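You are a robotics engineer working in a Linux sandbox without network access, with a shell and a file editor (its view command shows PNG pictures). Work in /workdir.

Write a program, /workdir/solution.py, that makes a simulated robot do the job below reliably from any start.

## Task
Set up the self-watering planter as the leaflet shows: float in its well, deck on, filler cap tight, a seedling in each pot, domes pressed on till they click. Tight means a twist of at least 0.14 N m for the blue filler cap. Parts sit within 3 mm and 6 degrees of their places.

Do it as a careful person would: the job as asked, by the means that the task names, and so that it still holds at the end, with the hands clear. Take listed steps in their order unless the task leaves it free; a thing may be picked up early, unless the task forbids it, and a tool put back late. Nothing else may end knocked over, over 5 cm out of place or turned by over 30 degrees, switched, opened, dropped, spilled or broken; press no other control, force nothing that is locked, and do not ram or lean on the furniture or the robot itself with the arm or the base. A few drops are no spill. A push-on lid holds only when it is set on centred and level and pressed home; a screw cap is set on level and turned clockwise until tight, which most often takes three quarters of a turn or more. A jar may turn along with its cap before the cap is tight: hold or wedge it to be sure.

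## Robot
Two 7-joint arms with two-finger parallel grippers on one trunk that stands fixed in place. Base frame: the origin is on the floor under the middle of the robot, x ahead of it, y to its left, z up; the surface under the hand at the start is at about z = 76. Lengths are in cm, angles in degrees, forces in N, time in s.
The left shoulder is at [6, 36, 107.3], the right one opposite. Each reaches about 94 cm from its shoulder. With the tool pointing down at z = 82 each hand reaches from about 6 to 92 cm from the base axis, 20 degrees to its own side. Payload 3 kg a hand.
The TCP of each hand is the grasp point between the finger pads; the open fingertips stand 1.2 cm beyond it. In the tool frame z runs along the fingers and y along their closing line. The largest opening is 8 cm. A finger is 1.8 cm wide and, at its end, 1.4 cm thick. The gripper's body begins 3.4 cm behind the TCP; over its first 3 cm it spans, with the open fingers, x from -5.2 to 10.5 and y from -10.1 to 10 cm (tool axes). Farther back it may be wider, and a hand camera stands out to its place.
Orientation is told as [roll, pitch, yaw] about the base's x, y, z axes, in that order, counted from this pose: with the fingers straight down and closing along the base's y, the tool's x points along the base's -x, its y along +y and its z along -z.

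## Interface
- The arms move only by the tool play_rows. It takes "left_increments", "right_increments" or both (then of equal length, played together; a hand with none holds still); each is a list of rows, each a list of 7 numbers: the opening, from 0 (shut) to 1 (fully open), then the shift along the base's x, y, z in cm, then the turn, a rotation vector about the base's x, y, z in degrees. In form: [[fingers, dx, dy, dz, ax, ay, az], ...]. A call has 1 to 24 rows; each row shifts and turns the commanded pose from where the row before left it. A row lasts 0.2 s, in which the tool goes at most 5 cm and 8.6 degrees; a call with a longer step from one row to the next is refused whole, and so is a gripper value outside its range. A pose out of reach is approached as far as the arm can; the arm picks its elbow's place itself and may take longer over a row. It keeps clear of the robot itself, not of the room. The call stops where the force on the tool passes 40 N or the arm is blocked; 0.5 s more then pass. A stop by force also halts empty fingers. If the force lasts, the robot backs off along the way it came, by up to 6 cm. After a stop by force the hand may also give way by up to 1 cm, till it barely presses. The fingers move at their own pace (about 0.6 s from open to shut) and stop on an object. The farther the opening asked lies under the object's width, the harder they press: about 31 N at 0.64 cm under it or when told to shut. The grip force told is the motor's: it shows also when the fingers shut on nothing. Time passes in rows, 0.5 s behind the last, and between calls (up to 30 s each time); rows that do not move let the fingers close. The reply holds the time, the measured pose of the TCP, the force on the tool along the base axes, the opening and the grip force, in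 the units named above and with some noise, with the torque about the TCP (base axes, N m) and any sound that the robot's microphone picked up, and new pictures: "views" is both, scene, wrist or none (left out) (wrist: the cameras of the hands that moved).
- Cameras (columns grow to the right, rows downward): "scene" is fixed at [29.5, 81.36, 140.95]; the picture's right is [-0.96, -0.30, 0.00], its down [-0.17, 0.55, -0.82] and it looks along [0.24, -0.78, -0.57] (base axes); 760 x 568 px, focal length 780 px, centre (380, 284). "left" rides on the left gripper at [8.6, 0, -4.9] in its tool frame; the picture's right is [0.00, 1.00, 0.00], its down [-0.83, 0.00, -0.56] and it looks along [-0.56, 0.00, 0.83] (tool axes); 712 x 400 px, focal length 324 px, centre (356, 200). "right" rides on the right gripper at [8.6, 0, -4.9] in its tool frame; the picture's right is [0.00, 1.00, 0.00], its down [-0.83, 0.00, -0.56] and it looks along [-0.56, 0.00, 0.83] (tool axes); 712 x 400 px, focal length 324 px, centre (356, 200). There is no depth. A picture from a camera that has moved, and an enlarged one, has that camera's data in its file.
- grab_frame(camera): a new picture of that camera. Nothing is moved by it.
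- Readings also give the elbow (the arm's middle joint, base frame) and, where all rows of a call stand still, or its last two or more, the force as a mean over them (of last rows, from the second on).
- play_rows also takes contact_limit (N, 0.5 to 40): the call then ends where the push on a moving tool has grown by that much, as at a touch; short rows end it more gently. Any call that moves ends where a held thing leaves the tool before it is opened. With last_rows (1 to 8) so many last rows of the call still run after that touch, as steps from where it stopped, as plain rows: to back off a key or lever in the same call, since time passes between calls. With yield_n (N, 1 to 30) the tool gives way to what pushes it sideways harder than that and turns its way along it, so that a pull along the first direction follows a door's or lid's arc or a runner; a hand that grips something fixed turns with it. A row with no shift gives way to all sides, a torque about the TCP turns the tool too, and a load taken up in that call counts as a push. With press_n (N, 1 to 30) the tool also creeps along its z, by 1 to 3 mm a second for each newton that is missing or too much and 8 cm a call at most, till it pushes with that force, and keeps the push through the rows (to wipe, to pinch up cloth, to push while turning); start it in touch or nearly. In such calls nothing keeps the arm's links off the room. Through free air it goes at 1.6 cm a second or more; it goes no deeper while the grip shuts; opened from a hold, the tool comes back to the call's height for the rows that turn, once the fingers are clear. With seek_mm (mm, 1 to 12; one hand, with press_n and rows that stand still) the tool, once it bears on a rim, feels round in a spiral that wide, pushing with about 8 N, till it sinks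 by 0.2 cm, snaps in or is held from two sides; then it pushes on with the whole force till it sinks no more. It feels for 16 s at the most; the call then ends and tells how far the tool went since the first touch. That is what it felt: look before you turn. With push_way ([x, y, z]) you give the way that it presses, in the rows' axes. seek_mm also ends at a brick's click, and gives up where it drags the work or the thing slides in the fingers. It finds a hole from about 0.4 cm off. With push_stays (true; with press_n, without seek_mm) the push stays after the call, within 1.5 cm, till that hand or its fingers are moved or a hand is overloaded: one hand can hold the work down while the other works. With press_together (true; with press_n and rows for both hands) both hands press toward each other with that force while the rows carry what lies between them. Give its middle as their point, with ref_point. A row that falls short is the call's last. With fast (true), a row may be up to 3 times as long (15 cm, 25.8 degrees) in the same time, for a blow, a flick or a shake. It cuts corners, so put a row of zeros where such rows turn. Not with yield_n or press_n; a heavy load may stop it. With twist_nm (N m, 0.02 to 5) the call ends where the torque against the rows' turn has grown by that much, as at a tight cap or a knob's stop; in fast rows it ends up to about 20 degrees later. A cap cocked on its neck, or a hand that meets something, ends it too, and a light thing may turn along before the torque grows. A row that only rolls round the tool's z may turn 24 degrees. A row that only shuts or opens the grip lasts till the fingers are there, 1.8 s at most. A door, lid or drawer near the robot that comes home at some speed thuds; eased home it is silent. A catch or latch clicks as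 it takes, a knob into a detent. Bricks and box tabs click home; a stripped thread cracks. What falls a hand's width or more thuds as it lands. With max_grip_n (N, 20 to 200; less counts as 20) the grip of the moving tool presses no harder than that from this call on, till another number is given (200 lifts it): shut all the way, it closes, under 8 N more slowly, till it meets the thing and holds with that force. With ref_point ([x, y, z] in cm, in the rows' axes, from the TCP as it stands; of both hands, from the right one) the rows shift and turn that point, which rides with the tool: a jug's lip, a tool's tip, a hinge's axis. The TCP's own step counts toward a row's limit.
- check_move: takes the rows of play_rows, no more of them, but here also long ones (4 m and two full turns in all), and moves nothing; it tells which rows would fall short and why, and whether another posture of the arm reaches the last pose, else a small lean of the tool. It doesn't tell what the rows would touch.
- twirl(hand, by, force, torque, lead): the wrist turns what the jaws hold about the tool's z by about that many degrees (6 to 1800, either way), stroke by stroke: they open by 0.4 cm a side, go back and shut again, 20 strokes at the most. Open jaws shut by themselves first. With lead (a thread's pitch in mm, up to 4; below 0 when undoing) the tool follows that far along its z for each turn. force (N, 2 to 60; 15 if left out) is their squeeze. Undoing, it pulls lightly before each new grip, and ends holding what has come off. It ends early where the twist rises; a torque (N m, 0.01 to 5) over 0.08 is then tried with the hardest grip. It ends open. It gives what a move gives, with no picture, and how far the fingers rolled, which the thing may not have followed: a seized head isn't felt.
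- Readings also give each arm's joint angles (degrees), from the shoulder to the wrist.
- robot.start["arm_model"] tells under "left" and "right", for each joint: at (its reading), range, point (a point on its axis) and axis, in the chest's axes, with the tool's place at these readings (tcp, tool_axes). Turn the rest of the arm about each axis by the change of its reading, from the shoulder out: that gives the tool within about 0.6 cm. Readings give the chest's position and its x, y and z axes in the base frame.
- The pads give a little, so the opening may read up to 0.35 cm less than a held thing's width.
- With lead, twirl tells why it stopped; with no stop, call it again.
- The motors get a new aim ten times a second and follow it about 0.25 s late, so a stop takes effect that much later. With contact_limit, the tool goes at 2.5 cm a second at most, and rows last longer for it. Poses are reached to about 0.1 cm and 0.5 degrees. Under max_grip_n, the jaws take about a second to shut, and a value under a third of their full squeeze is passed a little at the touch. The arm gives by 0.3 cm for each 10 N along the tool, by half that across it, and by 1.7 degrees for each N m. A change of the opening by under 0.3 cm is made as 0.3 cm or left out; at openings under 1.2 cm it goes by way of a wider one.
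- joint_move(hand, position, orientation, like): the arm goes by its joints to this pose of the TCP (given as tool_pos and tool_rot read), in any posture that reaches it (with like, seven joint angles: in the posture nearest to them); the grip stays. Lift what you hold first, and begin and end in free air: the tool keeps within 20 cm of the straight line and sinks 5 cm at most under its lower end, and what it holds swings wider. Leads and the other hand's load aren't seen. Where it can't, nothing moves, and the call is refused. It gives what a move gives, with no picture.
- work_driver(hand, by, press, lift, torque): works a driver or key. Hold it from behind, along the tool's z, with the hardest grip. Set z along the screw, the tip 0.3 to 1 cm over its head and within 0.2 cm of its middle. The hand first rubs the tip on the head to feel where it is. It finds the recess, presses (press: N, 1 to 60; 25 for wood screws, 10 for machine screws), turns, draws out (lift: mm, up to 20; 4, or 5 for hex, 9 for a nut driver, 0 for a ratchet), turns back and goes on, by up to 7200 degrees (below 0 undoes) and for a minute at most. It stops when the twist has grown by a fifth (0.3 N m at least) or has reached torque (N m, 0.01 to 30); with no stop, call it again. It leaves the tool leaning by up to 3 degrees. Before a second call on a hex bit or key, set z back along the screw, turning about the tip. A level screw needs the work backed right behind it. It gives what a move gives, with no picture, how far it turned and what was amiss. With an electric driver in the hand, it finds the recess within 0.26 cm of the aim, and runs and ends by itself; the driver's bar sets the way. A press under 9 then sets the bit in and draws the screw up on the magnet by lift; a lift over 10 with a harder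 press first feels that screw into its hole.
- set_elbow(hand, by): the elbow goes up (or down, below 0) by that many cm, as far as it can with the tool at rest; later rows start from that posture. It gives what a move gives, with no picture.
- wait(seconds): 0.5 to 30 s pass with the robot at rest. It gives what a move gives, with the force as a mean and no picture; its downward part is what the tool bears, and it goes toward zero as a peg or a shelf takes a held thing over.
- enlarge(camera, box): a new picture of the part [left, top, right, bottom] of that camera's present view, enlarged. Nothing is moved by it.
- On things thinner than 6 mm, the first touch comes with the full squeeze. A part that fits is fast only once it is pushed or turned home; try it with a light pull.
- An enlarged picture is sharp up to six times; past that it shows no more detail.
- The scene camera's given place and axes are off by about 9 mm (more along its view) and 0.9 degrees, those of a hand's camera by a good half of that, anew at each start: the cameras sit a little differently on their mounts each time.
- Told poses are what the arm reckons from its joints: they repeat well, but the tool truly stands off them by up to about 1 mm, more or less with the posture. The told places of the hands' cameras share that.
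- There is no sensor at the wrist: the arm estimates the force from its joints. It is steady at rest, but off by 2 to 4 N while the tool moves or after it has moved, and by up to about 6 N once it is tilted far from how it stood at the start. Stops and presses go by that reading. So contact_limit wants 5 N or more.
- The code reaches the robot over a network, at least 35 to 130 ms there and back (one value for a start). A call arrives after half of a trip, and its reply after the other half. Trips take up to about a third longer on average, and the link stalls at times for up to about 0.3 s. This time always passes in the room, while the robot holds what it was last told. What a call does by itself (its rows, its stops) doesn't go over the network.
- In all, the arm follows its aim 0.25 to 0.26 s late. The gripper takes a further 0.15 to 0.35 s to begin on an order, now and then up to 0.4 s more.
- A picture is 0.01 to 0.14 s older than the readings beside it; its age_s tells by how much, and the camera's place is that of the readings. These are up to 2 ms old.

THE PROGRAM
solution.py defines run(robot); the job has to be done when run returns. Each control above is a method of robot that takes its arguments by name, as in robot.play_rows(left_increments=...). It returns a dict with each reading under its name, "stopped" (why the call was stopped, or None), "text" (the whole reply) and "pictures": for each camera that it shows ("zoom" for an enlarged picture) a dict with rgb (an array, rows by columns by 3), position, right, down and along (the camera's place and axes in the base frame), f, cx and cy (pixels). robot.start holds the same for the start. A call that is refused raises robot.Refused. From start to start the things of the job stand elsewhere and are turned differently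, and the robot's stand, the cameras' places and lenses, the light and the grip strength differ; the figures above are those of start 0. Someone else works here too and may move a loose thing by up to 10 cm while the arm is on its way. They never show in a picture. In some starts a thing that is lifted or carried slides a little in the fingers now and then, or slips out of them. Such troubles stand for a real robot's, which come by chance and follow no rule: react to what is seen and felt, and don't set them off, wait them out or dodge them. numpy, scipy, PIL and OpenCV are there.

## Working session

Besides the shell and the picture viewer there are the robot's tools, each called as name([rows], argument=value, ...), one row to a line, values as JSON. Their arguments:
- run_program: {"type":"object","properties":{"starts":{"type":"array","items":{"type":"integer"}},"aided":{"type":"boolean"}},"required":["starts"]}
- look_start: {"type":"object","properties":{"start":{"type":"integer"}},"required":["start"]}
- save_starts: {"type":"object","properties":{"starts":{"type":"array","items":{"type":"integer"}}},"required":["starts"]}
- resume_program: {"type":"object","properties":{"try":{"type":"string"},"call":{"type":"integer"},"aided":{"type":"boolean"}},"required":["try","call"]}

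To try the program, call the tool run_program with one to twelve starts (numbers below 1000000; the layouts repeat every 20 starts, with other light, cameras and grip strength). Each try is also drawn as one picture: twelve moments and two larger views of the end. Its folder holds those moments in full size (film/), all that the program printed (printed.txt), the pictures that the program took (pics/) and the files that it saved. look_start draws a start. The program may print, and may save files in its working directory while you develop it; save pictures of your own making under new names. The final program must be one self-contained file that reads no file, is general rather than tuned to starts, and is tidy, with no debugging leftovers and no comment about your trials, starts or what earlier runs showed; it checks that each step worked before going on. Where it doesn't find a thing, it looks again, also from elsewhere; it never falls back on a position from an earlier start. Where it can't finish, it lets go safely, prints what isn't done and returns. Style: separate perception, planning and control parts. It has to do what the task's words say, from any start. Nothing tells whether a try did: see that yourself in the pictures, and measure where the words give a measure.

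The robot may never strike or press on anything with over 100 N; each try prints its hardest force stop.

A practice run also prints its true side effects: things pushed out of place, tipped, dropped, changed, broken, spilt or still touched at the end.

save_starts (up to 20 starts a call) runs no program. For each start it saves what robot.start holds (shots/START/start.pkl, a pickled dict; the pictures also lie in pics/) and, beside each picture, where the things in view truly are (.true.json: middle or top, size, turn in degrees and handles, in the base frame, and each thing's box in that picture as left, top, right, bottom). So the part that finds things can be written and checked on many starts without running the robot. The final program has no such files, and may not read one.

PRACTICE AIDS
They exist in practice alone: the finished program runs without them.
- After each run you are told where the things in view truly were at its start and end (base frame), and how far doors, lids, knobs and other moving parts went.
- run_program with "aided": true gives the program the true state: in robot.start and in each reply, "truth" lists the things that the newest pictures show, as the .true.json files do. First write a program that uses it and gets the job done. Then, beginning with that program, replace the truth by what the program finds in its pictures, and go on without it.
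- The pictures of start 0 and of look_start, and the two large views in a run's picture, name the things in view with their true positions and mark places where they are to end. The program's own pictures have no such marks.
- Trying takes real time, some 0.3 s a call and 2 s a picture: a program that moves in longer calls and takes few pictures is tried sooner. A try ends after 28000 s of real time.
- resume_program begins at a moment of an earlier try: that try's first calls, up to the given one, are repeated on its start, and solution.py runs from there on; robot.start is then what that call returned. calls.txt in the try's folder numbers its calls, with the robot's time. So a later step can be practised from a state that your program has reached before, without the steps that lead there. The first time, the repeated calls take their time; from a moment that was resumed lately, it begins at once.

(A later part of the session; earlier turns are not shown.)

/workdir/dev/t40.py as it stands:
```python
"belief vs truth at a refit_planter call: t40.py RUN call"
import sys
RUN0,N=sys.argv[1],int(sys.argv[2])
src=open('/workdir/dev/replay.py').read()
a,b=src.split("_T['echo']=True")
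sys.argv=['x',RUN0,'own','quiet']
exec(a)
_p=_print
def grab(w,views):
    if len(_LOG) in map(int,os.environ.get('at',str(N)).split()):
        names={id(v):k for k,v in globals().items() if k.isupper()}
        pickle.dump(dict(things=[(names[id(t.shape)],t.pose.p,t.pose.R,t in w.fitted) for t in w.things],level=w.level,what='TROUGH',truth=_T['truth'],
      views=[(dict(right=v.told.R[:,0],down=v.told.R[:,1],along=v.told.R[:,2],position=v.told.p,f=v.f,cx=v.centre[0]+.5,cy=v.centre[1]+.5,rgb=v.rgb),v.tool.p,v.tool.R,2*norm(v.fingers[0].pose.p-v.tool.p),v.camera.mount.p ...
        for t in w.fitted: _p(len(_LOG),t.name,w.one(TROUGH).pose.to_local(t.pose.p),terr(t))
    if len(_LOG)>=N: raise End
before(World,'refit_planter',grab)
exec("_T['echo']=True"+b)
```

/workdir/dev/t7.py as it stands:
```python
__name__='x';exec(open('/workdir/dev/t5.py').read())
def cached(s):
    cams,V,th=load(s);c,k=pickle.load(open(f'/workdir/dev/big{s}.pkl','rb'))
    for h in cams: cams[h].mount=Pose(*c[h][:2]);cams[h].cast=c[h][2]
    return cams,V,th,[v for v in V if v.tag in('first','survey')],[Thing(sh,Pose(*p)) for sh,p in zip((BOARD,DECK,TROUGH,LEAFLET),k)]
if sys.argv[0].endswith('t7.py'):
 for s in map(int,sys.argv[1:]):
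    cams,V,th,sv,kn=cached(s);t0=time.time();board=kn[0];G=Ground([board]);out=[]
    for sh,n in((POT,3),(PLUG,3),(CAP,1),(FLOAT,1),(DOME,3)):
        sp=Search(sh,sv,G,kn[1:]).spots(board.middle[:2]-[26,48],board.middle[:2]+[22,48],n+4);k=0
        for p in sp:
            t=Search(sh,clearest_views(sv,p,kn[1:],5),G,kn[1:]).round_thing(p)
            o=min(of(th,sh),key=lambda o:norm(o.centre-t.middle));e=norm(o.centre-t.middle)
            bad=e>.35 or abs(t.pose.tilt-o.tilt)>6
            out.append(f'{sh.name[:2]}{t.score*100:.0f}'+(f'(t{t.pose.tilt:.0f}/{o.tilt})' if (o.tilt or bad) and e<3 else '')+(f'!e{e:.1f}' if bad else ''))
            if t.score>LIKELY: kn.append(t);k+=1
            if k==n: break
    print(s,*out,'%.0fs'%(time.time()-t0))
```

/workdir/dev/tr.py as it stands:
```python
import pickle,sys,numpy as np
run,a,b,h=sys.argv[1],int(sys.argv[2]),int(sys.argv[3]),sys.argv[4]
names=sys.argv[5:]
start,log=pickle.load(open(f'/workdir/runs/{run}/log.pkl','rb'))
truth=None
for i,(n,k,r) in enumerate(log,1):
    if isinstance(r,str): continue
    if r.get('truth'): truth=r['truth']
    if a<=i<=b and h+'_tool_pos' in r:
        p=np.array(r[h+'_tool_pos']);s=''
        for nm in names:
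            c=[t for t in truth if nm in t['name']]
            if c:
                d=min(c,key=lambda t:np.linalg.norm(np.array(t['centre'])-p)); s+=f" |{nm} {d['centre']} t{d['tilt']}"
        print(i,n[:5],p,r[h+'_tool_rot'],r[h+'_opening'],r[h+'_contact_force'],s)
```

run_program(starts=[13,27,34,35,36,29,25,46], aided=true)

```text
start 13: the program ran to its end; ended at 1296 s after 783 calls; force stops 0; side effects: none; picture: runs/024_start13/film.png
truly, at the start (base frame, cm): white planter trough middle [53.6, -12.0, 80.0], turned -93.0 degrees; cork float middle [78.6, -34.3, 78.8], turned -114.0 degrees; green planter deck middle [67.3, -10.0, 79.3], turned -90.0 degrees; small clay pot middle [47.3, 16.0, 78.0], turned 89.0 degrees; basil seedling plug middle [46.5, 3.9, 77.6], turned -80.0 degrees; small clay pot middle [62.1, 19.3, 79.1], turned 71.0 degrees; basil seedling plug middle [62.1, 10.4, 80.4], turned 46.0 degrees; small clay pot middle [68.7, 16.2, 79.1], turned -90.0 degrees; basil seedling plug middle [68.7, 9.0, 80.4], turned -90.0 degrees; clear dome middle [51.6, -37.3, 79.4], turned -145.0 degrees; clear dome middle [77.1, -39.9, 78.3], turned 11.0 degrees; clear dome middle [65.0, -36.9, 79.4], turned 172.0 degrees; blue filler cap middle [74.1, -22.0, 76.7], turned 97.0 degrees; planter leaflet middle [81.4, 10.6, 89.3], turned -90.0 degrees; coffee pot middle [62.0, -51.3, 80.5], turned 90.0 degrees; potting work board middle [61.5, -10.0, 77.1], turned -90.0 degrees
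truly, at the end (base frame, cm): white planter trough middle [55.5, -12.1, 80.0], turned -92.0 degrees; green planter deck middle [55.5, -12.1, 83.4], turned -92.0 degrees; small clay pot middle [55.3, -16.1, 81.9], turned 8.0 degrees; basil seedling plug middle [55.2, -16.0, 83.6], turned 58.0 degrees; small clay pot middle [55.7, -3.2, 81.9], turned 102.0 degrees; basil seedling plug middle [55.4, -9.7, 83.6], turned 46.0 degrees; small clay pot middle [55.5, -9.7, 81.9], turned -135.0 degrees; basil seedling plug middle [55.7, -3.2, 83.6], turned -91.0 degrees; clear dome middle [55.7, -3.2, 86.3], turned -144.0 degrees; clear dome middle [55.3, -16.1, 86.3], turned 57.0 degrees; clear dome middle [55.5, -9.7, 86.3], turned 113.0 degrees; blue filler cap middle [55.1, -22.5, 84.1], turned 129.0 degrees; lighter trigger middle [56.5, 55.6, 78.8], slid to -0.0 (shut 0.0, open 0.3); candle lighter middle [56.3, 54.1, 77.2], turned -100.0 degrees; coffee pot middle [62.0, -51.3, 80.5], turned 90.0 degrees; candle snuffer middle [62.7, 51.3, 78.2], turned -92.0 degrees
truly, parts that move: lighter trigger slides from 0 (shut) to 3 (open) mm: -0 at the start, -0 to -0 on the way, -0 at the end; soda stand head slides from 0 (shut) to 150 (open) mm: 0 at the start, 0 to 0 on the way, 0 at the end; soda siphon stand gas button slides from 0 (shut) to 6 (open) mm: -0 at the start, -0 to -0 on the way, -0 at the end; coffee mill crank turns from 0 (shut) to 360 (open) degrees: 0 at the start, 0 to 0 on the way, 0 at the end
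167 To put the float in its well: the float does not go into its place.
214 To put the float in its well: the float does not go into its place.
317 To screw the filler cap tight: the filler cap lies otherwise than planned for.
335 To screw the filler cap tight: the planter is no longer where it was seen.
448 To put pot 3 in: the pot is no longer as it was seen.
626 To put seedling 3 in: the seedling does not sit as it should.
681 To press dome 1 on: no click was heard, so the dome is set on anew.
783 The planter is set up.
calls 783 pictures 175 sim 1296 real 2320 cpu 123

start 27: the program ran to its end; ended at 786 s after 494 calls; force stops 0; side effects: none; picture: runs/024_start27/film.png
truly, at the start (base frame, cm): white planter trough middle [51.3, 10.0, 80.0], turned -90.0 degrees; cork float middle [53.8, -9.8, 79.9], turned 79.0 degrees; green planter deck middle [62.3, 10.0, 79.3], turned -90.0 degrees; small clay pot middle [46.7, 37.8, 79.1], turned 87.0 degrees; basil seedling plug middle [49.3, 29.0, 80.4], turned -90.0 degrees; small clay pot middle [56.5, 36.2, 79.1], turned -90.0 degrees; basil seedling plug middle [56.5, 29.0, 80.4], turned -90.0 degrees; small clay pot middle [63.7, 36.2, 79.1], turned -90.0 degrees; basil seedling plug middle [63.7, 29.0, 80.4], turned -90.0 degrees; clear dome middle [61.0, -14.5, 79.4], turned -62.0 degrees; clear dome middle [69.8, -17.4, 78.3], turned 169.0 degrees; blue filler cap middle [68.6, -7.1, 76.7], turned 160.0 degrees; soda stand head middle [83.0, 2.0, 114.5], slid to 0.0 (shut 0.0, open 15.0); soda siphon stand gas button middle [83.0, 2.0, 117.0], slid to -0.0 (shut 0.0, open 0.6); soda bottle middle [82.0, -11.0, 85.7], turned 90.0 degrees; coffee mill middle [80.3, -34.0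, 87.8], turned -90.0 degrees
truly, at the end (base frame, cm): white planter trough middle [51.4, 10.0, 80.0], turned -90.0 degrees; green planter deck middle [51.3, 9.9, 83.4], turned -90.0 degrees; small clay pot middle [51.3, 18.7, 81.9], turned 78.0 degrees; basil seedling plug middle [51.3, 12.3, 83.6], turned -90.0 degrees; small clay pot middle [51.3, 12.3, 81.9], turned -90.0 degrees; basil seedling plug middle [51.3, 18.7, 83.6], turned -90.0 degrees; small clay pot middle [51.4, 5.9, 81.9], turned -119.0 degrees; basil seedling plug middle [51.3, 6.0, 83.6], turned -90.0 degrees; clear dome middle [51.3, 12.3, 86.3], turned 48.0 degrees; clear dome middle [51.3, 18.7, 86.3], turned -61.0 degrees; clear dome middle [51.4, 5.9, 86.3], turned -145.0 degrees; blue filler cap middle [51.3, -0.5, 84.1], turned 161.0 degrees; music box lid middle [56.8, -68.0, 84.0], turned to -0.0 degrees (shut 0.0, open 100.0); music box middle [57.0, -68.0, 79.7], turned -90.0 degrees; music box crank middle [58.0, -70.7, 80.0], turned to 0.0 degrees (shut 0.0, open 360.0); lighter trigger middle [51.5, 75.6, 78.8], slid to -0.0 (shut 0.0, open 0.3)
truly, parts that move: soda stand head slides from 0 (shut) to 150 (open) mm: 0 at the start, 0 to 0 on the way, 0 at the end; soda siphon stand gas button slides from 0 (shut) to 6 (open) mm: -0 at the start, -0 to -0 on the way, -0 at the end; music box lid turns from 0 (shut) to 100 (open) degrees: -0 at the start, -0 to -0 on the way, -0 at the end; coffee mill crank turns from 0 (shut) to 360 (open) degrees: 0 at the start, 0 to 0 on the way, 0 at the end; lighter trigger slides from 0 (shut) to 3 (open) mm: -0 at the start, -0 to -0 on the way, -0 at the end; music box crank turns from 0 (shut) to 360 (open) degrees: 0 at the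 start, 0 to 0 on the way, 0 at the end
219 To put pot 1 in: the pot lies otherwise than planned for.
494 The planter is set up.
calls 494 pictures 117 sim 786 real 1517 cpu 77

start 34: the program ran to its end; ended at 944 s after 579 calls; force stops 0; side effects: none; picture: runs/024_start34/film.png
truly, at the start (base frame, cm): white planter trough middle [45.4, -5.7, 79.9], turned 119.0 degrees; cork float middle [64.2, -24.4, 79.9], turned 86.0 degrees; green planter deck middle [62.3, -5.0, 79.3], turned -90.0 degrees; small clay pot middle [50.0, 28.7, 78.0], turned -4.0 degrees; basil seedling plug middle [41.0, 15.5, 77.6], turned 90.0 degrees; small clay pot middle [56.5, 21.2, 79.1], turned -90.0 degrees; basil seedling plug middle [51.7, 14.0, 80.4], turned 111.0 degrees; small clay pot middle [63.7, 21.2, 79.1], turned -90.0 degrees; basil seedling plug middle [63.7, 14.0, 80.4], turned -90.0 degrees; clear dome middle [46.6, -26.0, 79.4], turned -33.0 degrees; clear dome middle [56.5, -31.2, 79.4], turned -90.0 degrees; clear dome middle [71.6, -34.8, 78.3], turned -83.0 degrees; blue filler cap middle [56.6, -24.2, 77.8], turned -71.0 degrees; planter leaflet middle [76.4, 15.6, 89.3], turned -90.0 degrees; soda stand head middle [83.0, -13.0, 114.5], slid to 0.0 (shut 0.0, open 15.0); soda siphon stand gas button middle [83.0, -13.0, 117.0], slid to -0.0 (shut 0.0, open 0.6)
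truly, at the end (base frame, cm): white planter trough middle [50.7, -5.8, 80.0], turned 94.0 degrees; green planter deck middle [50.7, -5.7, 83.4], turned 95.0 degrees; small clay pot middle [50.3, -1.6, 81.9], turned -175.0 degrees; basil seedling plug middle [50.2, -1.6, 83.6], turned -92.0 degrees; small clay pot middle [51.4, -14.5, 81.9], turned -90.0 degrees; basil seedling plug middle [50.7, -8.2, 83.6], turned 111.0 degrees; small clay pot middle [50.8, -8.1, 81.9], turned -59.0 degrees; basil seedling plug middle [51.3, -14.5, 83.6], turned -90.0 degrees; clear dome middle [51.4, -14.5, 86.3], turned -49.0 degrees; clear dome middle [50.8, -8.1, 86.3], turned -89.0 degrees; clear dome middle [50.3, -1.6, 86.3], turned -39.0 degrees; blue filler cap middle [49.9, 4.7, 84.1], turned -40.0 degrees; lighter trigger middle [51.5, 60.6, 78.8], slid to -0.0 (shut 0.0, open 0.3); candle lighter middle [51.3, 59.1, 77.2], turned -100.0 degrees; coffee pot middle [57.0, -46.3, 80.5], turned 90.0 degrees; candle snuffer middle [57.7, 56.3, 78.2], turned -92.0 degrees
truly, parts that move: soda stand head slides from 0 (shut) to 150 (open) mm: 0 at the start, 0 to 0 on the way, 0 at the end; soda siphon stand gas button slides from 0 (shut) to 6 (open) mm: -0 at the start, -0 to -0 on the way, -0 at the end; lighter trigger slides from 0 (shut) to 3 (open) mm: -0 at the start, -0 to -0 on the way, -0 at the end; music box lid turns from 0 (shut) to 100 (open) degrees: -0 at the start, -0 to -0 on the way, -0 at the end; coffee mill crank turns from 0 (shut) to 360 (open) degrees: 0 at the start, 0 to 0 on the way, 0 at the end
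268 To put pot 2 in: the pot is no longer as it was seen.
579 The planter is set up.
calls 579 pictures 135 sim 944 real 1683 cpu 93

start 35: the program ran to its end; ended at 552 s after 327 calls; force stops 0; side effects: none; picture: runs/024_start35/film.png
truly, at the start (base frame, cm): white planter trough middle [61.3, -10.0, 80.0], turned -90.0 degrees; cork float middle [81.6, -29.2, 78.8], turned 88.0 degrees; green planter deck middle [72.3, -10.0, 79.3], turned -90.0 degrees; small clay pot middle [56.9, 17.2, 79.1], turned 51.0 degrees; basil seedling plug middle [51.4, 5.9, 77.6], turned -89.0 degrees; small clay pot middle [66.5, 16.2, 79.1], turned -90.0 degrees; basil seedling plug middle [66.5, 9.0, 80.4], turned -90.0 degrees; small clay pot middle [73.7, 16.2, 79.1], turned -90.0 degrees; basil seedling plug middle [73.7, 9.0, 80.4], turned -90.0 degrees; clear dome middle [49.4, -30.6, 78.3], turned 16.0 degrees; clear dome middle [64.1, -37.6, 79.4], turned -52.0 degrees; clear dome middle [78.9, -34.5, 78.3], turned -98.0 degrees; blue filler cap middle [80.3, -23.5, 76.7], turned -154.0 degrees; planter leaflet middle [86.4, 10.6, 89.3], turned -90.0 degrees; potting work board middle [66.5, -10.0, 77.1], turned -90.0 degrees
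truly, at the end (base frame, cm): white planter trough middle [61.2, -10.3, 80.0], turned -90.0 degrees; cork float middle [61.2, -20.7, 80.7], turned 163.0 degrees; green planter deck middle [61.2, -10.4, 83.4], turned -90.0 degrees; small clay pot middle [61.2, -1.6, 81.9], turned 52.0 degrees; basil seedling plug middle [51.4, 5.9, 77.6], turned -89.0 degrees; small clay pot middle [61.2, -7.9, 81.9], turned -86.0 degrees; basil seedling plug middle [66.5, 9.0, 80.4], turned -90.0 degrees; small clay pot middle [74.4, 23.6, 78.0], turned 79.0 degrees; basil seedling plug middle [73.7, 9.0, 80.4], turned -90.0 degrees; clear dome middle [49.4, -30.6, 78.3], turned 16.0 degrees; clear dome middle [64.1, -37.6, 79.4], turned -52.0 degrees; clear dome middle [78.9, -34.5, 78.3], turned -98.0 degrees; blue filler cap middle [61.1, -20.8, 84.1], turned -154.0 degrees; candle snuffer middle [67.7, 51.3, 78.2], turned -92.0 degrees; table candle middle [81.0, 48.0, 80.2], turned 90.0 degrees; planter leaflet middle [86.4, 10.6, 89.3], turned -90.0 degrees
truly, parts that move: lighter trigger slides from 0 (shut) to 3 (open) mm: -0 at the start, -0 to -0 on the way, -0 at the end; soda siphon stand gas button slides from 0 (shut) to 6 (open) mm: -0 at the start, -0 to -0 on the way, -0 at the end; soda stand head slides from 0 (shut) to 150 (open) mm: 0 at the start, 0 to 0 on the way, 0 at the end; coffee mill crank turns from 0 (shut) to 360 (open) degrees: 0 at the start, 0 to 0 on the way, 0 at the end
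245 To put pot 2 in: the pot is no longer as it was seen.
300 To put pot 3 in: the pot slipped out of the fingers.
309 To put pot 3 in: no pot can be grasped.
318 To put pot 3 in: no pot can be grasped.
327 To put pot 3 in: no pot can be grasped.
dev abort
calls 327 pictures 88 sim 552 real 1091 cpu 67

start 36: the program ran to its end; ended at 1084 s after 690 calls; force stops 0; side effects: none; picture: runs/024_start36/film.png
truly, at the start (base frame, cm): white planter trough middle [60.8, 2.8, 79.9], turned -127.0 degrees; cork float middle [83.6, -27.0, 78.8], turned -9.0 degrees; green planter deck middle [77.3, 5.0, 79.3], turned -90.0 degrees; small clay pot middle [65.9, 37.9, 78.0], turned 4.0 degrees; basil seedling plug middle [56.4, 24.0, 77.6], turned -112.0 degrees; small clay pot middle [72.7, 27.8, 79.1], turned -86.0 degrees; basil seedling plug middle [69.6, 21.2, 80.4], turned 0.0 degrees; small clay pot middle [77.1, 38.7, 78.0], turned 1.0 degrees; basil seedling plug middle [78.7, 24.0, 80.4], turned -90.0 degrees; clear dome middle [54.7, -21.5, 78.3], turned 165.0 degrees; clear dome middle [78.1, -17.6, 79.4], turned -115.0 degrees; clear dome middle [86.5, -16.4, 78.3], turned 99.0 degrees; blue filler cap middle [67.0, -13.8, 77.8], turned -90.0 degrees; coffee pot middle [72.0, -36.3, 80.5], turned 90.0 degrees; potting work board middle [71.5, 5.0, 77.1], turned -90.0 degrees; planter leaflet middle [91.4, 25.6, 89.3], turned -90.0 degrees
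truly, at the end (base frame, cm): white planter trough middle [66.1, 4.0, 80.0], turned -94.0 degrees; green planter deck middle [66.1, 4.0, 83.4], turned -94.0 degrees; small clay pot middle [66.2, 6.4, 81.9], turned 142.0 degrees; basil seedling plug middle [65.8, 0.1, 83.6], turned 15.0 degrees; small clay pot middle [66.6, 12.7, 81.9], turned -86.0 degrees; basil seedling plug middle [66.1, 6.5, 83.6], turned 30.0 degrees; small clay pot middle [65.7, 0.1, 81.9], turned -91.0 degrees; basil seedling plug middle [66.5, 12.7, 83.6], turned -89.0 degrees; clear dome middle [65.7, 0.1, 86.3], turned 11.0 degrees; clear dome middle [66.6, 12.7, 86.3], turned -115.0 degrees; clear dome middle [66.2, 6.4, 86.3], turned 128.0 degrees; blue filler cap middle [65.3, -6.3, 84.1], turned -45.0 degrees
truly, parts that move: soda siphon stand gas button slides from 0 (shut) to 6 (open) mm: -0 at the start, -0 to -0 on the way, -0 at the end; soda stand head slides from 0 (shut) to 150 (open) mm: 0 at the start, 0 to 0 on the way, 0 at the end; coffee mill crank turns from 0 (shut) to 360 (open) degrees: 0 at the start, 0 to 0 on the way, 0 at the end
246 To put pot 1 in: the pot is no longer as it was seen.
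431 To put seedling 1 in: the seedling does not sit as it should.
690 The planter is set up.
calls 690 pictures 158 sim 1084 real 1890 cpu 96

start 29: the program ran to its end; ended at 824 s after 528 calls; force stops 0; side effects: none; picture: runs/024_start29/film.png
truly, at the start (base frame, cm): white planter trough middle [49.9, -4.4, 79.9], turned -140.0 degrees; cork float middle [77.9, -13.4, 78.8], turned 48.0 degrees; green planter deck middle [67.3, 0.0, 79.3], turned -90.0 degrees; small clay pot middle [54.3, 26.2, 79.1], turned -90.0 degrees; basil seedling plug middle [55.4, 20.0, 80.4], turned -40.0 degrees; small clay pot middle [61.2, 29.2, 79.1], turned 31.0 degrees; basil seedling plug middle [63.0, 20.2, 80.4], turned -6.0 degrees; small clay pot middle [68.7, 26.2, 79.1], turned -90.0 degrees; basil seedling plug middle [68.7, 19.0, 80.4], turned -90.0 degrees; clear dome middle [52.6, -26.5, 79.4], turned -15.0 degrees; clear dome middle [76.8, -23.1, 78.3], turned -27.0 degrees; clear dome middle [66.5, -24.2, 79.4], turned -95.0 degrees; blue filler cap middle [57.0, -18.8, 77.8], turned -90.0 degrees; planter leaflet middle [81.4, 20.6, 89.3], turned -90.0 degrees; soda stand head middle [88.0, -8.0, 114.5], slid to 0.0 (shut 0.0, open 15.0); coffee pot middle [62.0, -41.3, 80.5], turned 90.0 degrees
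truly, at the end (base frame, cm): white planter trough middle [55.2, -1.4, 80.0], turned -90.0 degrees; green planter deck middle [55.2, -1.5, 83.4], turned -90.0 degrees; small clay pot middle [55.0, 7.4, 81.9], turned -59.0 degrees; basil seedling plug middle [55.1, -5.4, 83.6], turned -41.0 degrees; small clay pot middle [55.2, 1.0, 81.9], turned 15.0 degrees; basil seedling plug middle [54.9, 7.3, 83.6], turned -6.0 degrees; small clay pot middle [55.1, -5.4, 81.9], turned -39.0 degrees; basil seedling plug middle [55.1, 1.0, 83.6], turned -90.0 degrees; clear dome middle [55.2, 1.0, 86.3], turned -15.0 degrees; clear dome middle [55.1, -5.4, 86.3], turned 33.0 degrees; clear dome middle [55.0, 7.4, 86.3], turned -108.0 degrees; blue filler cap middle [55.2, -11.9, 84.1], turned -29.0 degrees; candle lighter middle [56.3, 64.1, 77.2], turned -100.0 degrees; coffee pot middle [62.0, -41.3, 80.5], turned 90.0 degrees; candle snuffer middle [62.7, 61.3, 78.2], turned -92.0 degrees; music box lid middle [61.8, -78.0, 84.0], turned to -0.0 degrees (shut 0.0, open 100.0)
truly, parts that move: soda stand head slides from 0 (shut) to 150 (open) mm: 0 at the start, 0 to 0 on the way, 0 at the end; music box lid turns from 0 (shut) to 100 (open) degrees: -0 at the start, -0 to -0 on the way, -0 at the end; coffee mill crank turns from 0 (shut) to 360 (open) degrees: 0 at the start, 0 to 0 on the way, 0 at the end; soda siphon stand gas button slides from 0 (shut) to 6 (open) mm: -0 at the start, -0 to -0 on the way, -0 at the end; lighter trigger slides from 0 (shut) to 3 (open) mm: -0 at the start, -0 to -0 on the way, -0 at the end
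298 To put pot 3 in: the pot slipped out of the fingers.
528 The planter is set up.
calls 528 pictures 125 sim 824 real 1637 cpu 77

start 25: the program ran to its end; ended at 816 s after 510 calls; force stops 0; side effects: none; picture: runs/024_start25/film.png
truly, at the start (base frame, cm): white planter trough middle [61.3, 10.0, 80.0], turned -90.0 degrees; cork float middle [80.6, -6.2, 78.8], turned 119.0 degrees; green planter deck middle [72.3, 10.0, 79.3], turned -90.0 degrees; small clay pot middle [52.7, 31.7, 78.0], turned -82.0 degrees; basil seedling plug middle [60.4, 26.6, 80.4], turned -96.0 degrees; small clay pot middle [66.5, 36.2, 79.1], turned -90.0 degrees; basil seedling plug middle [66.9, 30.6, 80.4], turned 11.0 degrees; small clay pot middle [73.7, 36.2, 79.1], turned -90.0 degrees; basil seedling plug middle [73.7, 29.0, 80.4], turned -90.0 degrees; clear dome middle [54.7, -20.6, 78.9], turned -110.0 degrees; clear dome middle [67.0, -12.1, 79.4], turned -10.0 degrees; clear dome middle [73.4, -6.8, 79.4], turned -85.0 degrees; blue filler cap middle [78.5, 2.0, 76.7], turned 92.0 degrees; coffee pot middle [67.0, -31.3, 80.5], turned 90.0 degrees; planter leaflet middle [86.4, 30.6, 89.3], turned -90.0 degrees; soda stand head middle [93.0, 2.0, 114.5], slid to 0.0 (shut 0.0, open 15.0)
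truly, at the end (base frame, cm): white planter trough middle [61.4, 10.0, 80.0], turned -90.0 degrees; green planter deck middle [61.4, 9.9, 83.4], turned -90.0 degrees; small clay pot middle [61.4, 5.9, 81.9], turned -153.0 degrees; basil seedling plug middle [61.4, 5.9, 83.6], turned -65.0 degrees; small clay pot middle [61.5, 18.8, 81.9], turned -45.0 degrees; basil seedling plug middle [61.5, 12.3, 83.6], turned -4.0 degrees; small clay pot middle [61.5, 12.3, 81.9], turned -134.0 degrees; basil seedling plug middle [61.4, 18.9, 83.6], turned -90.0 degrees; clear dome middle [61.4, 5.9, 86.3], turned -172.0 degrees; clear dome middle [61.5, 12.3, 86.3], turned 50.0 degrees; clear dome middle [61.5, 18.8, 86.3], turned -100.0 degrees; blue filler cap middle [61.4, -0.5, 84.1], turned -118.0 degrees; music box lid middle [66.8, -68.0, 84.0], turned to -0.0 degrees (shut 0.0, open 100.0)
truly, parts that move: soda stand head slides from 0 (shut) to 150 (open) mm: 0 at the start, 0 to 0 on the way, 0 at the end; music box lid turns from 0 (shut) to 100 (open) degrees: -0 at the start, -0 to -0 on the way, -0 at the end; soda siphon stand gas button slides from 0 (shut) to 6 (open) mm: -0 at the start, -0 to -0 on the way, -0 at the end; coffee mill crank turns from 0 (shut) to 360 (open) degrees: 0 at the start, 0 to 0 on the way, 0 at the end; lighter trigger slides from 0 (shut) to 3 (open) mm: -0 at the start, -0 to -0 on the way, -0 at the end
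510 The planter is set up.
calls 510 pictures 119 sim 816 real 1632 cpu 74

start 46: the program ran to its end; ended at 862 s after 514 calls; force stops 0; side effects: none; picture: runs/024_start46/film.png
truly, at the start (base frame, cm): white planter trough middle [49.1, -5.2, 80.0], turned 93.0 degrees; cork float middle [68.9, -19.3, 78.8], turned 64.0 degrees; green planter deck middle [62.3, -5.0, 79.3], turned -90.0 degrees; small clay pot middle [49.3, 21.2, 79.1], turned -90.0 degrees; basil seedling plug middle [41.0, 13.5, 77.6], turned -91.0 degrees; small clay pot middle [56.5, 21.2, 79.1], turned -90.0 degrees; basil seedling plug middle [56.5, 14.0, 80.4], turned -90.0 degrees; small clay pot middle [63.7, 21.2, 79.1], turned -90.0 degrees; basil seedling plug middle [63.7, 14.0, 80.4], turned -90.0 degrees; clear dome middle [51.1, -28.7, 79.4], turned 20.0 degrees; clear dome middle [59.4, -24.9, 79.4], turned 92.0 degrees; clear dome middle [67.2, -33.8, 79.0], turned -176.0 degrees; blue filler cap middle [68.8, -26.4, 76.7], turned 106.0 degrees; coffee pot middle [57.0, -46.3, 80.5], turned 90.0 degrees; planter leaflet middle [76.4, 15.6, 89.3], turned -90.0 degrees; soda stand head middle [83.0, -13.0, 114.5], slid to 0.0 (shut 0.0, open 15.0)
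truly, at the end (base frame, cm): white planter trough middle [49.1, -5.1, 80.0], turned 93.0 degrees; green planter deck middle [49.1, -5.2, 83.4], turned 94.0 degrees; small clay pot middle [49.7, -14.0, 81.9], turned -89.0 degrees; basil seedling plug middle [48.8, -1.2, 83.6], turned -76.0 degrees; small clay pot middle [49.2, -7.6, 81.9], turned -89.0 degrees; basil seedling plug middle [49.8, -14.1, 83.6], turned -90.0 degrees; small clay pot middle [48.9, -1.2, 81.9], turned -119.0 degrees; basil seedling plug middle [49.1, -7.6, 83.6], turned -89.0 degrees; clear dome middle [49.7, -14.0, 86.3], turned -25.0 degrees; clear dome middle [49.2, -7.6, 86.3], turned 124.0 degrees; clear dome middle [48.9, -1.2, 86.3], turned 61.0 degrees; blue filler cap middle [48.4, 5.2, 84.1], turned 106.0 degrees; candle lighter middle [51.3, 59.1, 77.2], turned -100.0 degrees; coffee pot middle [57.0, -46.3, 80.5], turned 90.0 degrees; candle snuffer middle [57.7, 56.3, 78.2], turned -92.0 degrees; music box lid middle [56.8, -83.0, 84.0], turned to -0.0 degrees (shut 0.0, open 100.0)
truly, parts that move: soda stand head slides from 0 (shut) to 150 (open) mm: 0 at the start, 0 to 0 on the way, 0 at the end; coffee mill crank turns from 0 (shut) to 360 (open) degrees: 0 at the start, 0 to 0 on the way, 0 at the end; soda siphon stand gas button slides from 0 (shut) to 6 (open) mm: -0 at the start, -0 to -0 on the way, -0 at the end; lighter trigger slides from 0 (shut) to 3 (open) mm: -0 at the start, -0 to -0 on the way, -0 at the end; music box lid turns from 0 (shut) to 100 (open) degrees: -0 at the start, -0 to -0 on the way, -0 at the end
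514 The planter is set up.
calls 514 pictures 119 sim 862 real 1645 cpu 86
```

```bash
cd /workdir && awk '$2>=236' runs/024_start35/trace.txt | grep -v "^ \{2,4\}[a-zA-Z]" | cut -c1-200 | grep -v "seen_in\|planter \[" | head -40; echo; awk '$2>=126 && $2<=262' runs/024_start13/trace.txt | cut -c1-200 | head -60
```

```text
  427 238 == put pot 2 in
  427 238 take left pot cost 3.7 [66.5 16.2 81.6] y-45 l[-0. -0.] -> [61.2 -7.9 79.9] tilt 0>0
  432 242   refit pot 1 s0.76 m0.77 n2 [66.57 16.23 79.11] t0  err[0.07 0.03 0.01] tilt 0.0/0
  437 245 !! To put pot 2 in: the pot is no longer as it was seen.
  447 254   parts pot [([73.7, 16.2, 79.0], 0.84, 0), ([60.8, 12.5, 79.1], 0.83, 0)] doubt 0
  447 254 take right pot cost 3.5 [60.8 12.5 81.6] y-45 l[0. 0.] -> [61.2 -7.9 79.9] tilt 0>0
  458 260   refit pot 1 s0.75 m0.76 n2 [60.74 12.53 79.09] t0  err[-0.06  0.03 -0.01] tilt 0.0/0
  463 263   refit pot 1 s0.80 m0.81 n2 [60.73 12.53 79.11] t0  err[-0.07  0.03  0.01] tilt 0.0/0
  463 263   refit pot 2 s0.81 m0.83 n2 [60.73 12.53 79.11] t0  err[-0.07  0.03  0.01] tilt 0.0/0
  477 273   held pot m0.76 slid [-0.    0.02 -0.01] [ 0.02 -0.01 -0.  ]  err[ 0.03 -0.02  0.04] tilt 0.0/0
  477 274   base deck ['0.79'] [ 61.16 -10.28  83.48]  err[-0.04  0.12  0.08] tilt 0.2/0 yaw-0.1
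  487 278   lowered left 0.09 off [0.   0.01 0.09] F [-1.7  0.9  0.7] op 4.54 dq 11
  490 281 == put pot 3 in
  490 281 take left pot cost 5.3 [73.7 16.2 81.5] y-0 l[0. 0.] -> [ 61.2 -14.3  79.9] tilt 0>0
  499 287   refit pot 1 s0.79 m0.79 n2 [73.72 16.21 79.11] t0  err[0.02 0.01 0.01] tilt 0.0/0
  504 290   refit pot 1 s0.81 m0.83 n2 [73.73 16.2  79.15] t0  err[0.03 0.   0.05] tilt 0.0/0
  504 290   refit pot 2 s0.84 m0.85 n2 [73.72 16.21 79.14] t0  err[0.02 0.01 0.04] tilt 0.0/0
  517 299    play_rows {} stopped in row 5 (left hand): the held thing left the tool; the commanded pose is now the measured one [73.55, 15.68, 92.37] [1.7, 1.6, 1.5]
  518 300 !! To put pot 3 in: the pot slipped out of the fingers.
  527 309   parts pot [([74.4, 23.7, 78.0], 0.81, 180)] doubt 0
  527 309 !! To put pot 3 in: no pot can be grasped.
  540 318   parts pot [([74.4, 23.7, 78.0], 0.82, 180)] doubt 0
  540 318 !! To put pot 3 in: no pot can be grasped.
  552 327   parts pot [([74.4, 23.7, 78.0], 0.82, 180)] doubt 0
  552 327 !! To put pot 3 in: no pot can be grasped.
  552 327 Traceback (most recent call last):
<run_path>.Lost: no pot can be grasped
During handling of the above exception, another exception occurred:
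RuntimeError: dev abort

  175 126   refit trough 1 s0.73 m0.81 n2 [ 55.58 -12.6   80.02] t0  err[ 0.08 -0.6   0.02] tilt 0.1/0 yaw-0.2
  175 126 == put the float in its well
  175 126 take right float cost 8.5 [ 78.6 -34.4  81.5] y30 l[ 5. -9.] -> [ 55.  -23.   77.9] tilt 0>0
  179 130   refit float 1 s0.72 m0.68 n9 [ 78.67 -34.36  78.8 ] t0  err[ 0.07 -0.06 -0.  ] tilt 0.0/0
  184 133   refit float 1 s0.67 m0.62 n9 [ 78.68 -34.36  78.79] t0  err[ 0.08 -0.06 -0.01] tilt 0.0/0
  184 133   refit float 2 s0.74 m0.70 n2 [ 78.68 -34.36  78.79] t0  err[ 0.08 -0.06 -0.01] tilt 0.0/0
  198 143   held float m0.66 slid [-0.01  0.02 -0.01] [ 0.03 -0.01 -0.01]  err[ 0.09 -0.05 -0.  ] tilt 0.5/1
  198 144   planter ['0.46', '0.54']  err[-0.43 -0.08  0.03] tilt 0.1/0 yaw-0.1
  198 144   base trough ['0.58'] [ 55.11 -12.06  80.02]  err[-0.39 -0.06  0.02] tilt 0.1/0 yaw-0.2
  199 147   held float m0.63 slid [-0.01  0.01 -0.01] [ 0.02 -0.   -0.  ]  err[ 0.05 -0.   -0.06] tilt 0.3/0
  199 148   planter ['0.58', '0.58']  err[-0.39 -0.05  0.02] tilt 0.1/0 yaw-0.1
  199 148   base trough ['0.58'] [ 55.14 -12.04  80.02]  err[-0.36 -0.04  0.02] tilt 0.1/0 yaw-0.1
  206 152    play_rows {'contact_limit': 6.0} stopped in row 10 (right hand): the force on the tool changed by as much as was asked [54.55, -22.41, 85.9] [-0.4, 1.2, 0.4]
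  225 154    play_rows {'press_n': 8, 'seek_mm': 3, 'push_way': [0.0011249389409371557, -0.0001597912953491779, -0.9999993544893525]} the right tool went since the first touch: [0.07, 0.25, -0.32] [54
  225 154   lowered left 2.22 off [0.15 0.26 2.22] F [-2.6 -1.4  8.8] op 0.72 dq 1
  229 159   held float m0.56 slid [-0.13 -0.02 -0.13] [ 0.01  0.01 -0.  ]  err[ 0.26  0.16 -0.22] tilt 0.2/3
  229 160   planter ['0.60', '0.60']  err[-0.36 -0.06  0.02] tilt 0.1/0 yaw-0.2
  229 160   base trough ['0.57'] [ 55.14 -12.05  80.02]  err[-0.36 -0.05  0.02] tilt 0.1/0 yaw-0.1
  236 164    play_rows {'contact_limit': 6.0} stopped in row 11 (right hand): the force on the tool changed by as much as was asked [54.47, -22.55, 85.59] [-2.4, -0.1, 1.6]
  254 166    play_rows {'press_n': 8, 'seek_mm': 3, 'push_way': [0.0009940684307131707, 0.00037115917116937086, -0.9999994370342544]} the right tool went since the first touch: [0.23, 0.09, -0.02] [54
  254 166   lowered left 2.34 off [0.26 0.07 2.34] F [-1.3  2.5  7. ] op 0.72 dq 0
  256 167 !! To put the float in its well: the float does not go into its place.
  261 170   held float m0.57 slid [-0.02  0.02 -0.02] [-0.    0.01  0.  ]  err[ 0.32 -0.16 -0.17] tilt 0.2/4
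  267 174   lowered left 0.08 off [0.04 0.04 0.08] F [0.1 0.2 0.8] op 0.72 dq 7
  271 177   refit float 1 s0.66 m0.61 n8 [ 41.29 -11.86  78.77] t0  err[ 0.09 -0.06 -0.03] tilt 0.0/0
  271 177 take right float cost 1.3 [ 41.3 -11.9  81.5] y0 l[-0. -0.] -> [ 54.6 -22.4  77.9] tilt 0>0
  275 181   refit float 1 s0.75 m0.71 n2 [ 41.29 -11.85  78.74] t0  err[ 0.09 -0.05 -0.06] tilt 0.0/0
  280 184   refit float 1 s0.72 m0.68 n9 [ 41.31 -11.86  78.75] t0  err[ 0.11 -0.06 -0.05] tilt 0.0/0
  280 184   refit float 2 s0.78 m0.75 n2 [ 41.3  -11.85  78.74] t0  err[ 0.1  -0.05 -0.06] tilt 0.0/0
  294 194   held float m0.60 slid [ 0.01 -0.07  0.01] [ 0.    0.01 -0.  ]  err[ 0.08 -0.07 -0.04] tilt 0.1/0
  294 195   planter ['0.60', '0.60']  err[-0.4  -0.09  0.02] tilt 0.1/0 yaw-0.2
  294 195   base trough ['0.56'] [ 55.11 -12.08  80.01]  err[-0.39 -0.08  0.01] tilt 0.1/0 yaw-0.2
  300 199    play_rows {'contact_limit': 6.0} stopped in row 10 (right hand): the force on the tool changed by as much as was asked [54.56, -22.44, 85.97] [-2.0, 0.7, -1.3]
  319 201    play_rows {'press_n': 8, 'seek_mm': 3, 'push_way': [0.001092907369653932, 0.0001504042016692628, -0.999999391465844]} the right tool went since the first touch: [-0.14, 0.01, -0.36] [54.4
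  319 201   lowered left 2.17 off [-0.06  0.08  2.17] F [-0.6 -0.8 10.1] op 0.72 dq 2
  323 206   held float m0.62 slid [-0.08 -0.03 -0.27] [ 0.05  0.03 -0.  ]  err[ 0.05  0.01 -0.15] tilt 0.2/1
  323 207   planter ['0.58', '0.58']  err[-0.39 -0.07  0.02] tilt 0.1/0 yaw-0.2
  323 207   base trough ['0.55'] [ 55.11 -12.05  80.01]  err[-0.39 -0.05  0.01] tilt 0.1/0 yaw-0.2
  330 211    play_rows {'contact_limit': 6.0} stopped in row 11 (right hand): the force on the tool changed by as much as was asked [54.5, -22.43, 85.61] [-1.4, 0.8, -0.3]
  349 213    play_rows {'press_n': 8, 'seek_mm': 3, 'push_way': [0.0013266823428481661, -9.967968380994654e-05, -0.9999991149885702]} the right tool went since the first touch: [0.2, 0.15, -0.03] [54.
  349 213   lowered left 2.40 off [0.31 0.2  2.4 ] F [-1.3  0.4  7.5] op 0.72 dq 2
  351 214 !! To put the float in its well: the float does not go into its place.
  354 217   held float m0.67 slid [-0.07  0.01  0.  ] [ 0.02  9.73 -0.  ]  err[ 0.41 -0.01 -0.2 ] tilt 9.8/5
  357 220   held float m0.62 slid [0.01 0.02 0.01] [ 0.03  0.01 -0.  ]  err[ 0.46 -0.15 -0.12] tilt 0.3/5
  363 224   lowered left 0.10 off [0.01 0.01 0.1 ] F [-1.4 -0.3  0.8] op 0.72 dq 13
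  367 227   refit float 1 s0.69 m0.64 n9 [ 41.52 -11.99  78.77] t0  err[ 0.12 -0.09 -0.03] tilt 0.0/0
  367 227 take right float cost 1.3 [ 41.5 -12.   81.5] y0 l[-0. -0.] -> [ 54.5 -22.4  77.9] tilt 0>0
  371 231   refit float 1 s0.74 m0.70 n2 [ 41.5  -12.02  78.76] t0  err[ 0.1  -0.12 -0.04] tilt 0.0/0
  375 234   refit float 1 s0.74 m0.70 n2 [ 41.53 -12.01  78.74] t0  err[ 0.13 -0.11 -0.06] tilt 0.0/0
  375 234   refit float 2 s0.79 m0.76 n2 [ 41.52 -12.01  78.74] t0  err[ 0.12 -0.11 -0.06] tilt 0.0/0
  390 244   held float m0.62 slid [-0.03  0.   -0.03] [ 0. -0. -0.]  err[ 0.06 -0.05 -0.06] tilt 0.4/0
  390 245   planter ['0.60', '0.60']  err[-0.39 -0.06  0.02] tilt 0.1/0 yaw-0.2
  390 245   base trough ['0.53'] [ 55.12 -12.05  80.02]  err[-0.38 -0.05  0.02] tilt 0.1/0 yaw-0.2
  396 249    play_rows {'contact_limit': 6.0} stopped in row 9 (right hand): the force on the tool changed by as much as was asked [54.5, -22.49, 85.92] [-0.9, 0.9, 1.4]
  415 251    play_rows {'press_n': 8, 'seek_mm': 3, 'push_way': [0.0012001675674163485, -0.0002575710647668693, -0.9999992466271955]} the right tool went since the first touch: [0.09, -0.01, -0.32] [5
  415 251   lowered left 2.18 off [ 0.18 -0.01  2.18] F [-2.   1.8  7.7] op 0.72 dq 6
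  419 256   held float m0.58 slid [-0.1   0.01 -0.11] [-0.04  0.03  0.  ]  err[ 0.2   0.1  -0.27] tilt 0.4/2
  419 257   planter ['0.59', '0.67']  err[ 0.06 -0.11  0.03] tilt 0.1/0 yaw-0.1
  419 257   base trough ['0.77'] [ 55.57 -12.11  80.02]  err[ 0.07 -0.11  0.02] tilt 0.1/0 yaw-0.1
  428 261   lowered left -0.04 off [-0.03  0.05 -0.04] F [-1.7  2.2 -0.2] op 0.72 dq 6
```

```bash
cd /workdir && ls runs/024_start35/pics | tail -12 | tr '\n' ' '; python dev/tr.py 024_start35 288 301 left pot | cut -c1-220; python dev/tr.py 024_start29 286 299 left pot | cut -c1-220
```

```text
352_left.json 352_left.png 355_left.json 355_left.png 358_left.json 358_left.png 361_left.json 361_left.png 364_left.json 364_left.png 367_left.json 367_left.png 288 play_ [73.74 16.2  90.63] [0.1, 0.0, 0.1] 6.34 [-0.2, 2.9, 0.9]  |pot [73.7, 16.2, 79.1] t0
289 play_ [73.77 16.35 85.15] [-0.3, 0.4, -0.4] 6.34 [0.0, 1.1, 2.1]  |pot [73.7, 16.2, 79.1] t0
291 play_ [73.76 16.15 85.14] [0.1, 0.0, 0.1] 6.34 [0.6, 1.7, 1.2]  |pot [73.7, 16.2, 79.1] t0
292 play_ [73.67 16.21 81.58] [-0.3, -0.3, 0.1] 6.34 [0.0, 1.6, 1.0]  |pot [73.7, 16.2, 79.1] t0
293 play_ [73.67 16.2  81.67] [0.1, 0.0, 0.1] 6.34 [0.6, 2.0, 1.1]  |pot [73.7, 16.2, 79.1] t0
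294 play_ [73.74 16.26 81.68] [0.1, 0.0, 0.1] 6.34 [-0.1, 1.5, 1.6]  |pot [73.7, 16.2, 79.1] t0
295 play_ [73.69 16.14 81.56] [0.1, 0.0, -0.4] 6.34 [1.0, 3.1, 1.1]  |pot [73.7, 16.2, 79.1] t0
296 play_ [73.69 16.14 81.57] [0.1, 0.0, -0.4] 4.63 [1.0, 3.0, 1.1]  |pot [73.7, 16.1, 79.1] t0
297 play_ [73.7  16.23 85.08] [0.1, 0.0, -0.4] 4.63 [0.4, 1.9, -2.2]  |pot [73.8, 16.2, 82.6] t0
299 play_ [73.55 15.68 92.37] [0.0, -0.2, 0.6] 3.14 [1.7, 1.6, 1.5]  |pot [74.3, 23.6, 78.1] t178
300 wait [73.57 15.72 92.39] [0.0, -0.3, 0.5] 0.0 [1.9, 2.0, 1.5]  |pot [74.4, 23.6, 78.0] t180
288 play_ [68.74 26.12 90.59] [0.0, -0.2, -0.1] 6.33 [-0.6, -1.2, 0.1]  |pot [68.8, 26.2, 79.1] t0
289 play_ [68.67 26.21 85.11] [0.0, -0.2, -0.1] 6.33 [0.8, -1.3, 0.9]  |pot [68.8, 26.2, 79.1] t0
291 play_ [68.81 26.21 85.08] [-0.2, 0.3, -0.1] 6.33 [-0.4, -1.3, -1.1]  |pot [68.8, 26.2, 79.1] t0
292 play_ [68.75 26.23 81.54] [0.0, -0.1, -0.1] 6.33 [-0.6, -0.7, 1.0]  |pot [68.8, 26.2, 79.1] t0
293 play_ [68.75 26.23 81.57] [0.0, -0.2, -0.1] 6.33 [-0.7, -0.8, 1.0]  |pot [68.8, 26.2, 79.1] t0
294 play_ [68.74 26.18 81.61] [0.2, 0.3, 0.2] 6.33 [1.1, -1.6, 0.8]  |pot [68.8, 26.2, 79.1] t0
295 play_ [68.75 26.18 81.62] [0.2, 0.3, 0.2] 6.33 [1.1, -1.7, 0.8]  |pot [68.8, 26.2, 79.1] t0
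296 play_ [68.8  26.2  81.64] [-0.3, 0.1, 0.2] 4.63 [1.5, -1.2, 0.1]  |pot [68.8, 26.2, 79.1] t0
297 play_ [68.76 26.17 84.72] [0.2, 0.2, 0.2] 3.65 [-0.5, -2.6, -0.5]  |pot [68.8, 26.3, 79.1] t0
298 wait [68.76 26.19 84.73] [0.2, 0.3, 0.2] 0.0 [-0.7, -1.9, 0.1]  |pot [68.8, 26.3, 79.1] t0
```

```bash
cd /workdir && cat dev/t10.py; ls dev/w*.pkl; at="126 144 195" python dev/t40.py 024_start13 195 | tail -3; ls dev/rp_*
```

```text
"planner offline on perceived layouts"
__name__='x';exec(open('/workdir/dev/t7.py').read().split("if sys.argv")[0])
class FakeRobot:
    def __init__(s,st): s.start=pickle.load(open(f'/workdir/shots/{st}/start.pkl','rb'))
def perceived(s):
    if os.path.exists(f'/workdir/dev/w{s}.pkl'):
        th,seen,bare=pickle.load(open(f'/workdir/dev/w{s}.pkl','rb'));W=World();W.things=[Thing(globals()[n],Pose(p,R)) for n,p,R in th]
        W.clutter.seen,W.clutter.bare=seen,bare;W.clutter.conclude(W.things);return W
    cams,V,th,sv,kn=cached(s);f=f'/workdir/dev/small{s}.pkl';shs=(POT,PLUG,CAP,FLOAT,DOME)
    if not os.path.exists(f):
        G=Ground(kn[:1]);out=[]
        for t in th:
            if t.shape.round:
                z=[v for v in V if v.aim is not None and v.tag not in('cal','survey','first') and norm(np.array(v.aim)-t.centre)<.3]
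                r=Search(t.shape,z,G,kn[1:]).round_thing(t.centre);out.append((shs.index(t.shape),r.pose.p,r.pose.R))
        pickle.dump(out,open(f,'wb'))
    W=World();W.things=kn+[Thing(shs[i],Pose(p,R)) for i,p,R in pickle.load(open(f,'rb'))]
    for v in sv: W.clutter.add(v,W.things)
    W.clutter.conclude(W.things);return W
def desc(pl):
    if not pl: return 'NONE'
    p=min(pl,key=lambda p:p.cost);c=[p.arm.kinematics.coordinates(t.p,t.R) for t in(p.thing.pose@p.grip,p.goal@p.grip)]
    return f"{p.arm.hand[0]}{p.cost:.0f}[y{c[0][6]:.0f} l{norm(c[0][3:6]):.0f}>y{c[1][6]:.0f} l{norm(c[1][3:6]):.0f}]"
if sys.argv[0].endswith('t10.py'):
 for s in map(int,sys.argv[1:]):
    W=perceived(s);r=FakeRobot(s);arms=[Arm(r,h) for h in HANDS];P=Planner(W);t0=time.time();out=[]
    tr=W.one(TROUGH)
    if not W.stands_firm(tr):
        g=P.firm_places(tr)[:1];out.append('TR %.1f %.0f '%g[0].off(tr.pose)+desc([p for a in arms for p in P.transfers(a,tr,g)]));tr.pose=g[0]
    W.fitted=[tr];W.level=tr.pose.p[2]
    for sh,n in((FLOAT,1),(DECK,1),(CAP,1),(POT,3),(PLUG,3),(DOME,3)):
      for i in range(n):
        seat=W.seats(sh)[i];goal=seat.pose
        pl=[p for t in W.loose(sh) for a in arms for p in P.transfers(a,t,[goal])]
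        if pl: p=min(pl,key=lambda p:p.cost);t=p.thing;d=desc(pl)
        else: t=W.loose(sh)[0];d='NONE'
        if sh.round and (not pl or t.pose.tilt>45):
            d+=' up:'+desc([p for a in arms for p in P.transfers(a,t,P.rests(t))])
            if 'up:NONE' in d: d+=' lie:'+desc([p for a in arms for p in P.transfers(a,t,P.rests(t,True))])
        out.append(sh.name[:2]+(f'({t.pose.tilt:.0f})' if t.pose.tilt>5 else '')+' '+d);t.pose=goal;W.fitted.append(t)
    print(s,*out,'%.0fs'%(time.time()-t0),sep=' | ',flush=True)
dev/w1.pkl
dev/w10.pkl
dev/w11.pkl
dev/w12.pkl
dev/w14.pkl
dev/w15.pkl
dev/w16.pkl
dev/w17.pkl
dev/w2.pkl
dev/w3.pkl
dev/w4.pkl
dev/w5.pkl
dev/w6.pkl
dev/w7.pkl
dev/w9.pkl
144 trough [0. 0. 0.]  err[ 0.08 -0.6   0.02] tilt 0.1/0 yaw-0.2
195 trough [0. 0. 0.]  err[-0.36 -0.05  0.02] tilt 0.1/0 yaw-0.1
dev/rp_023_start34_625.pkl
dev/rp_023_start34_642.pkl
dev/rp_024_start13_144.pkl
dev/rp_024_start13_195.pkl
```

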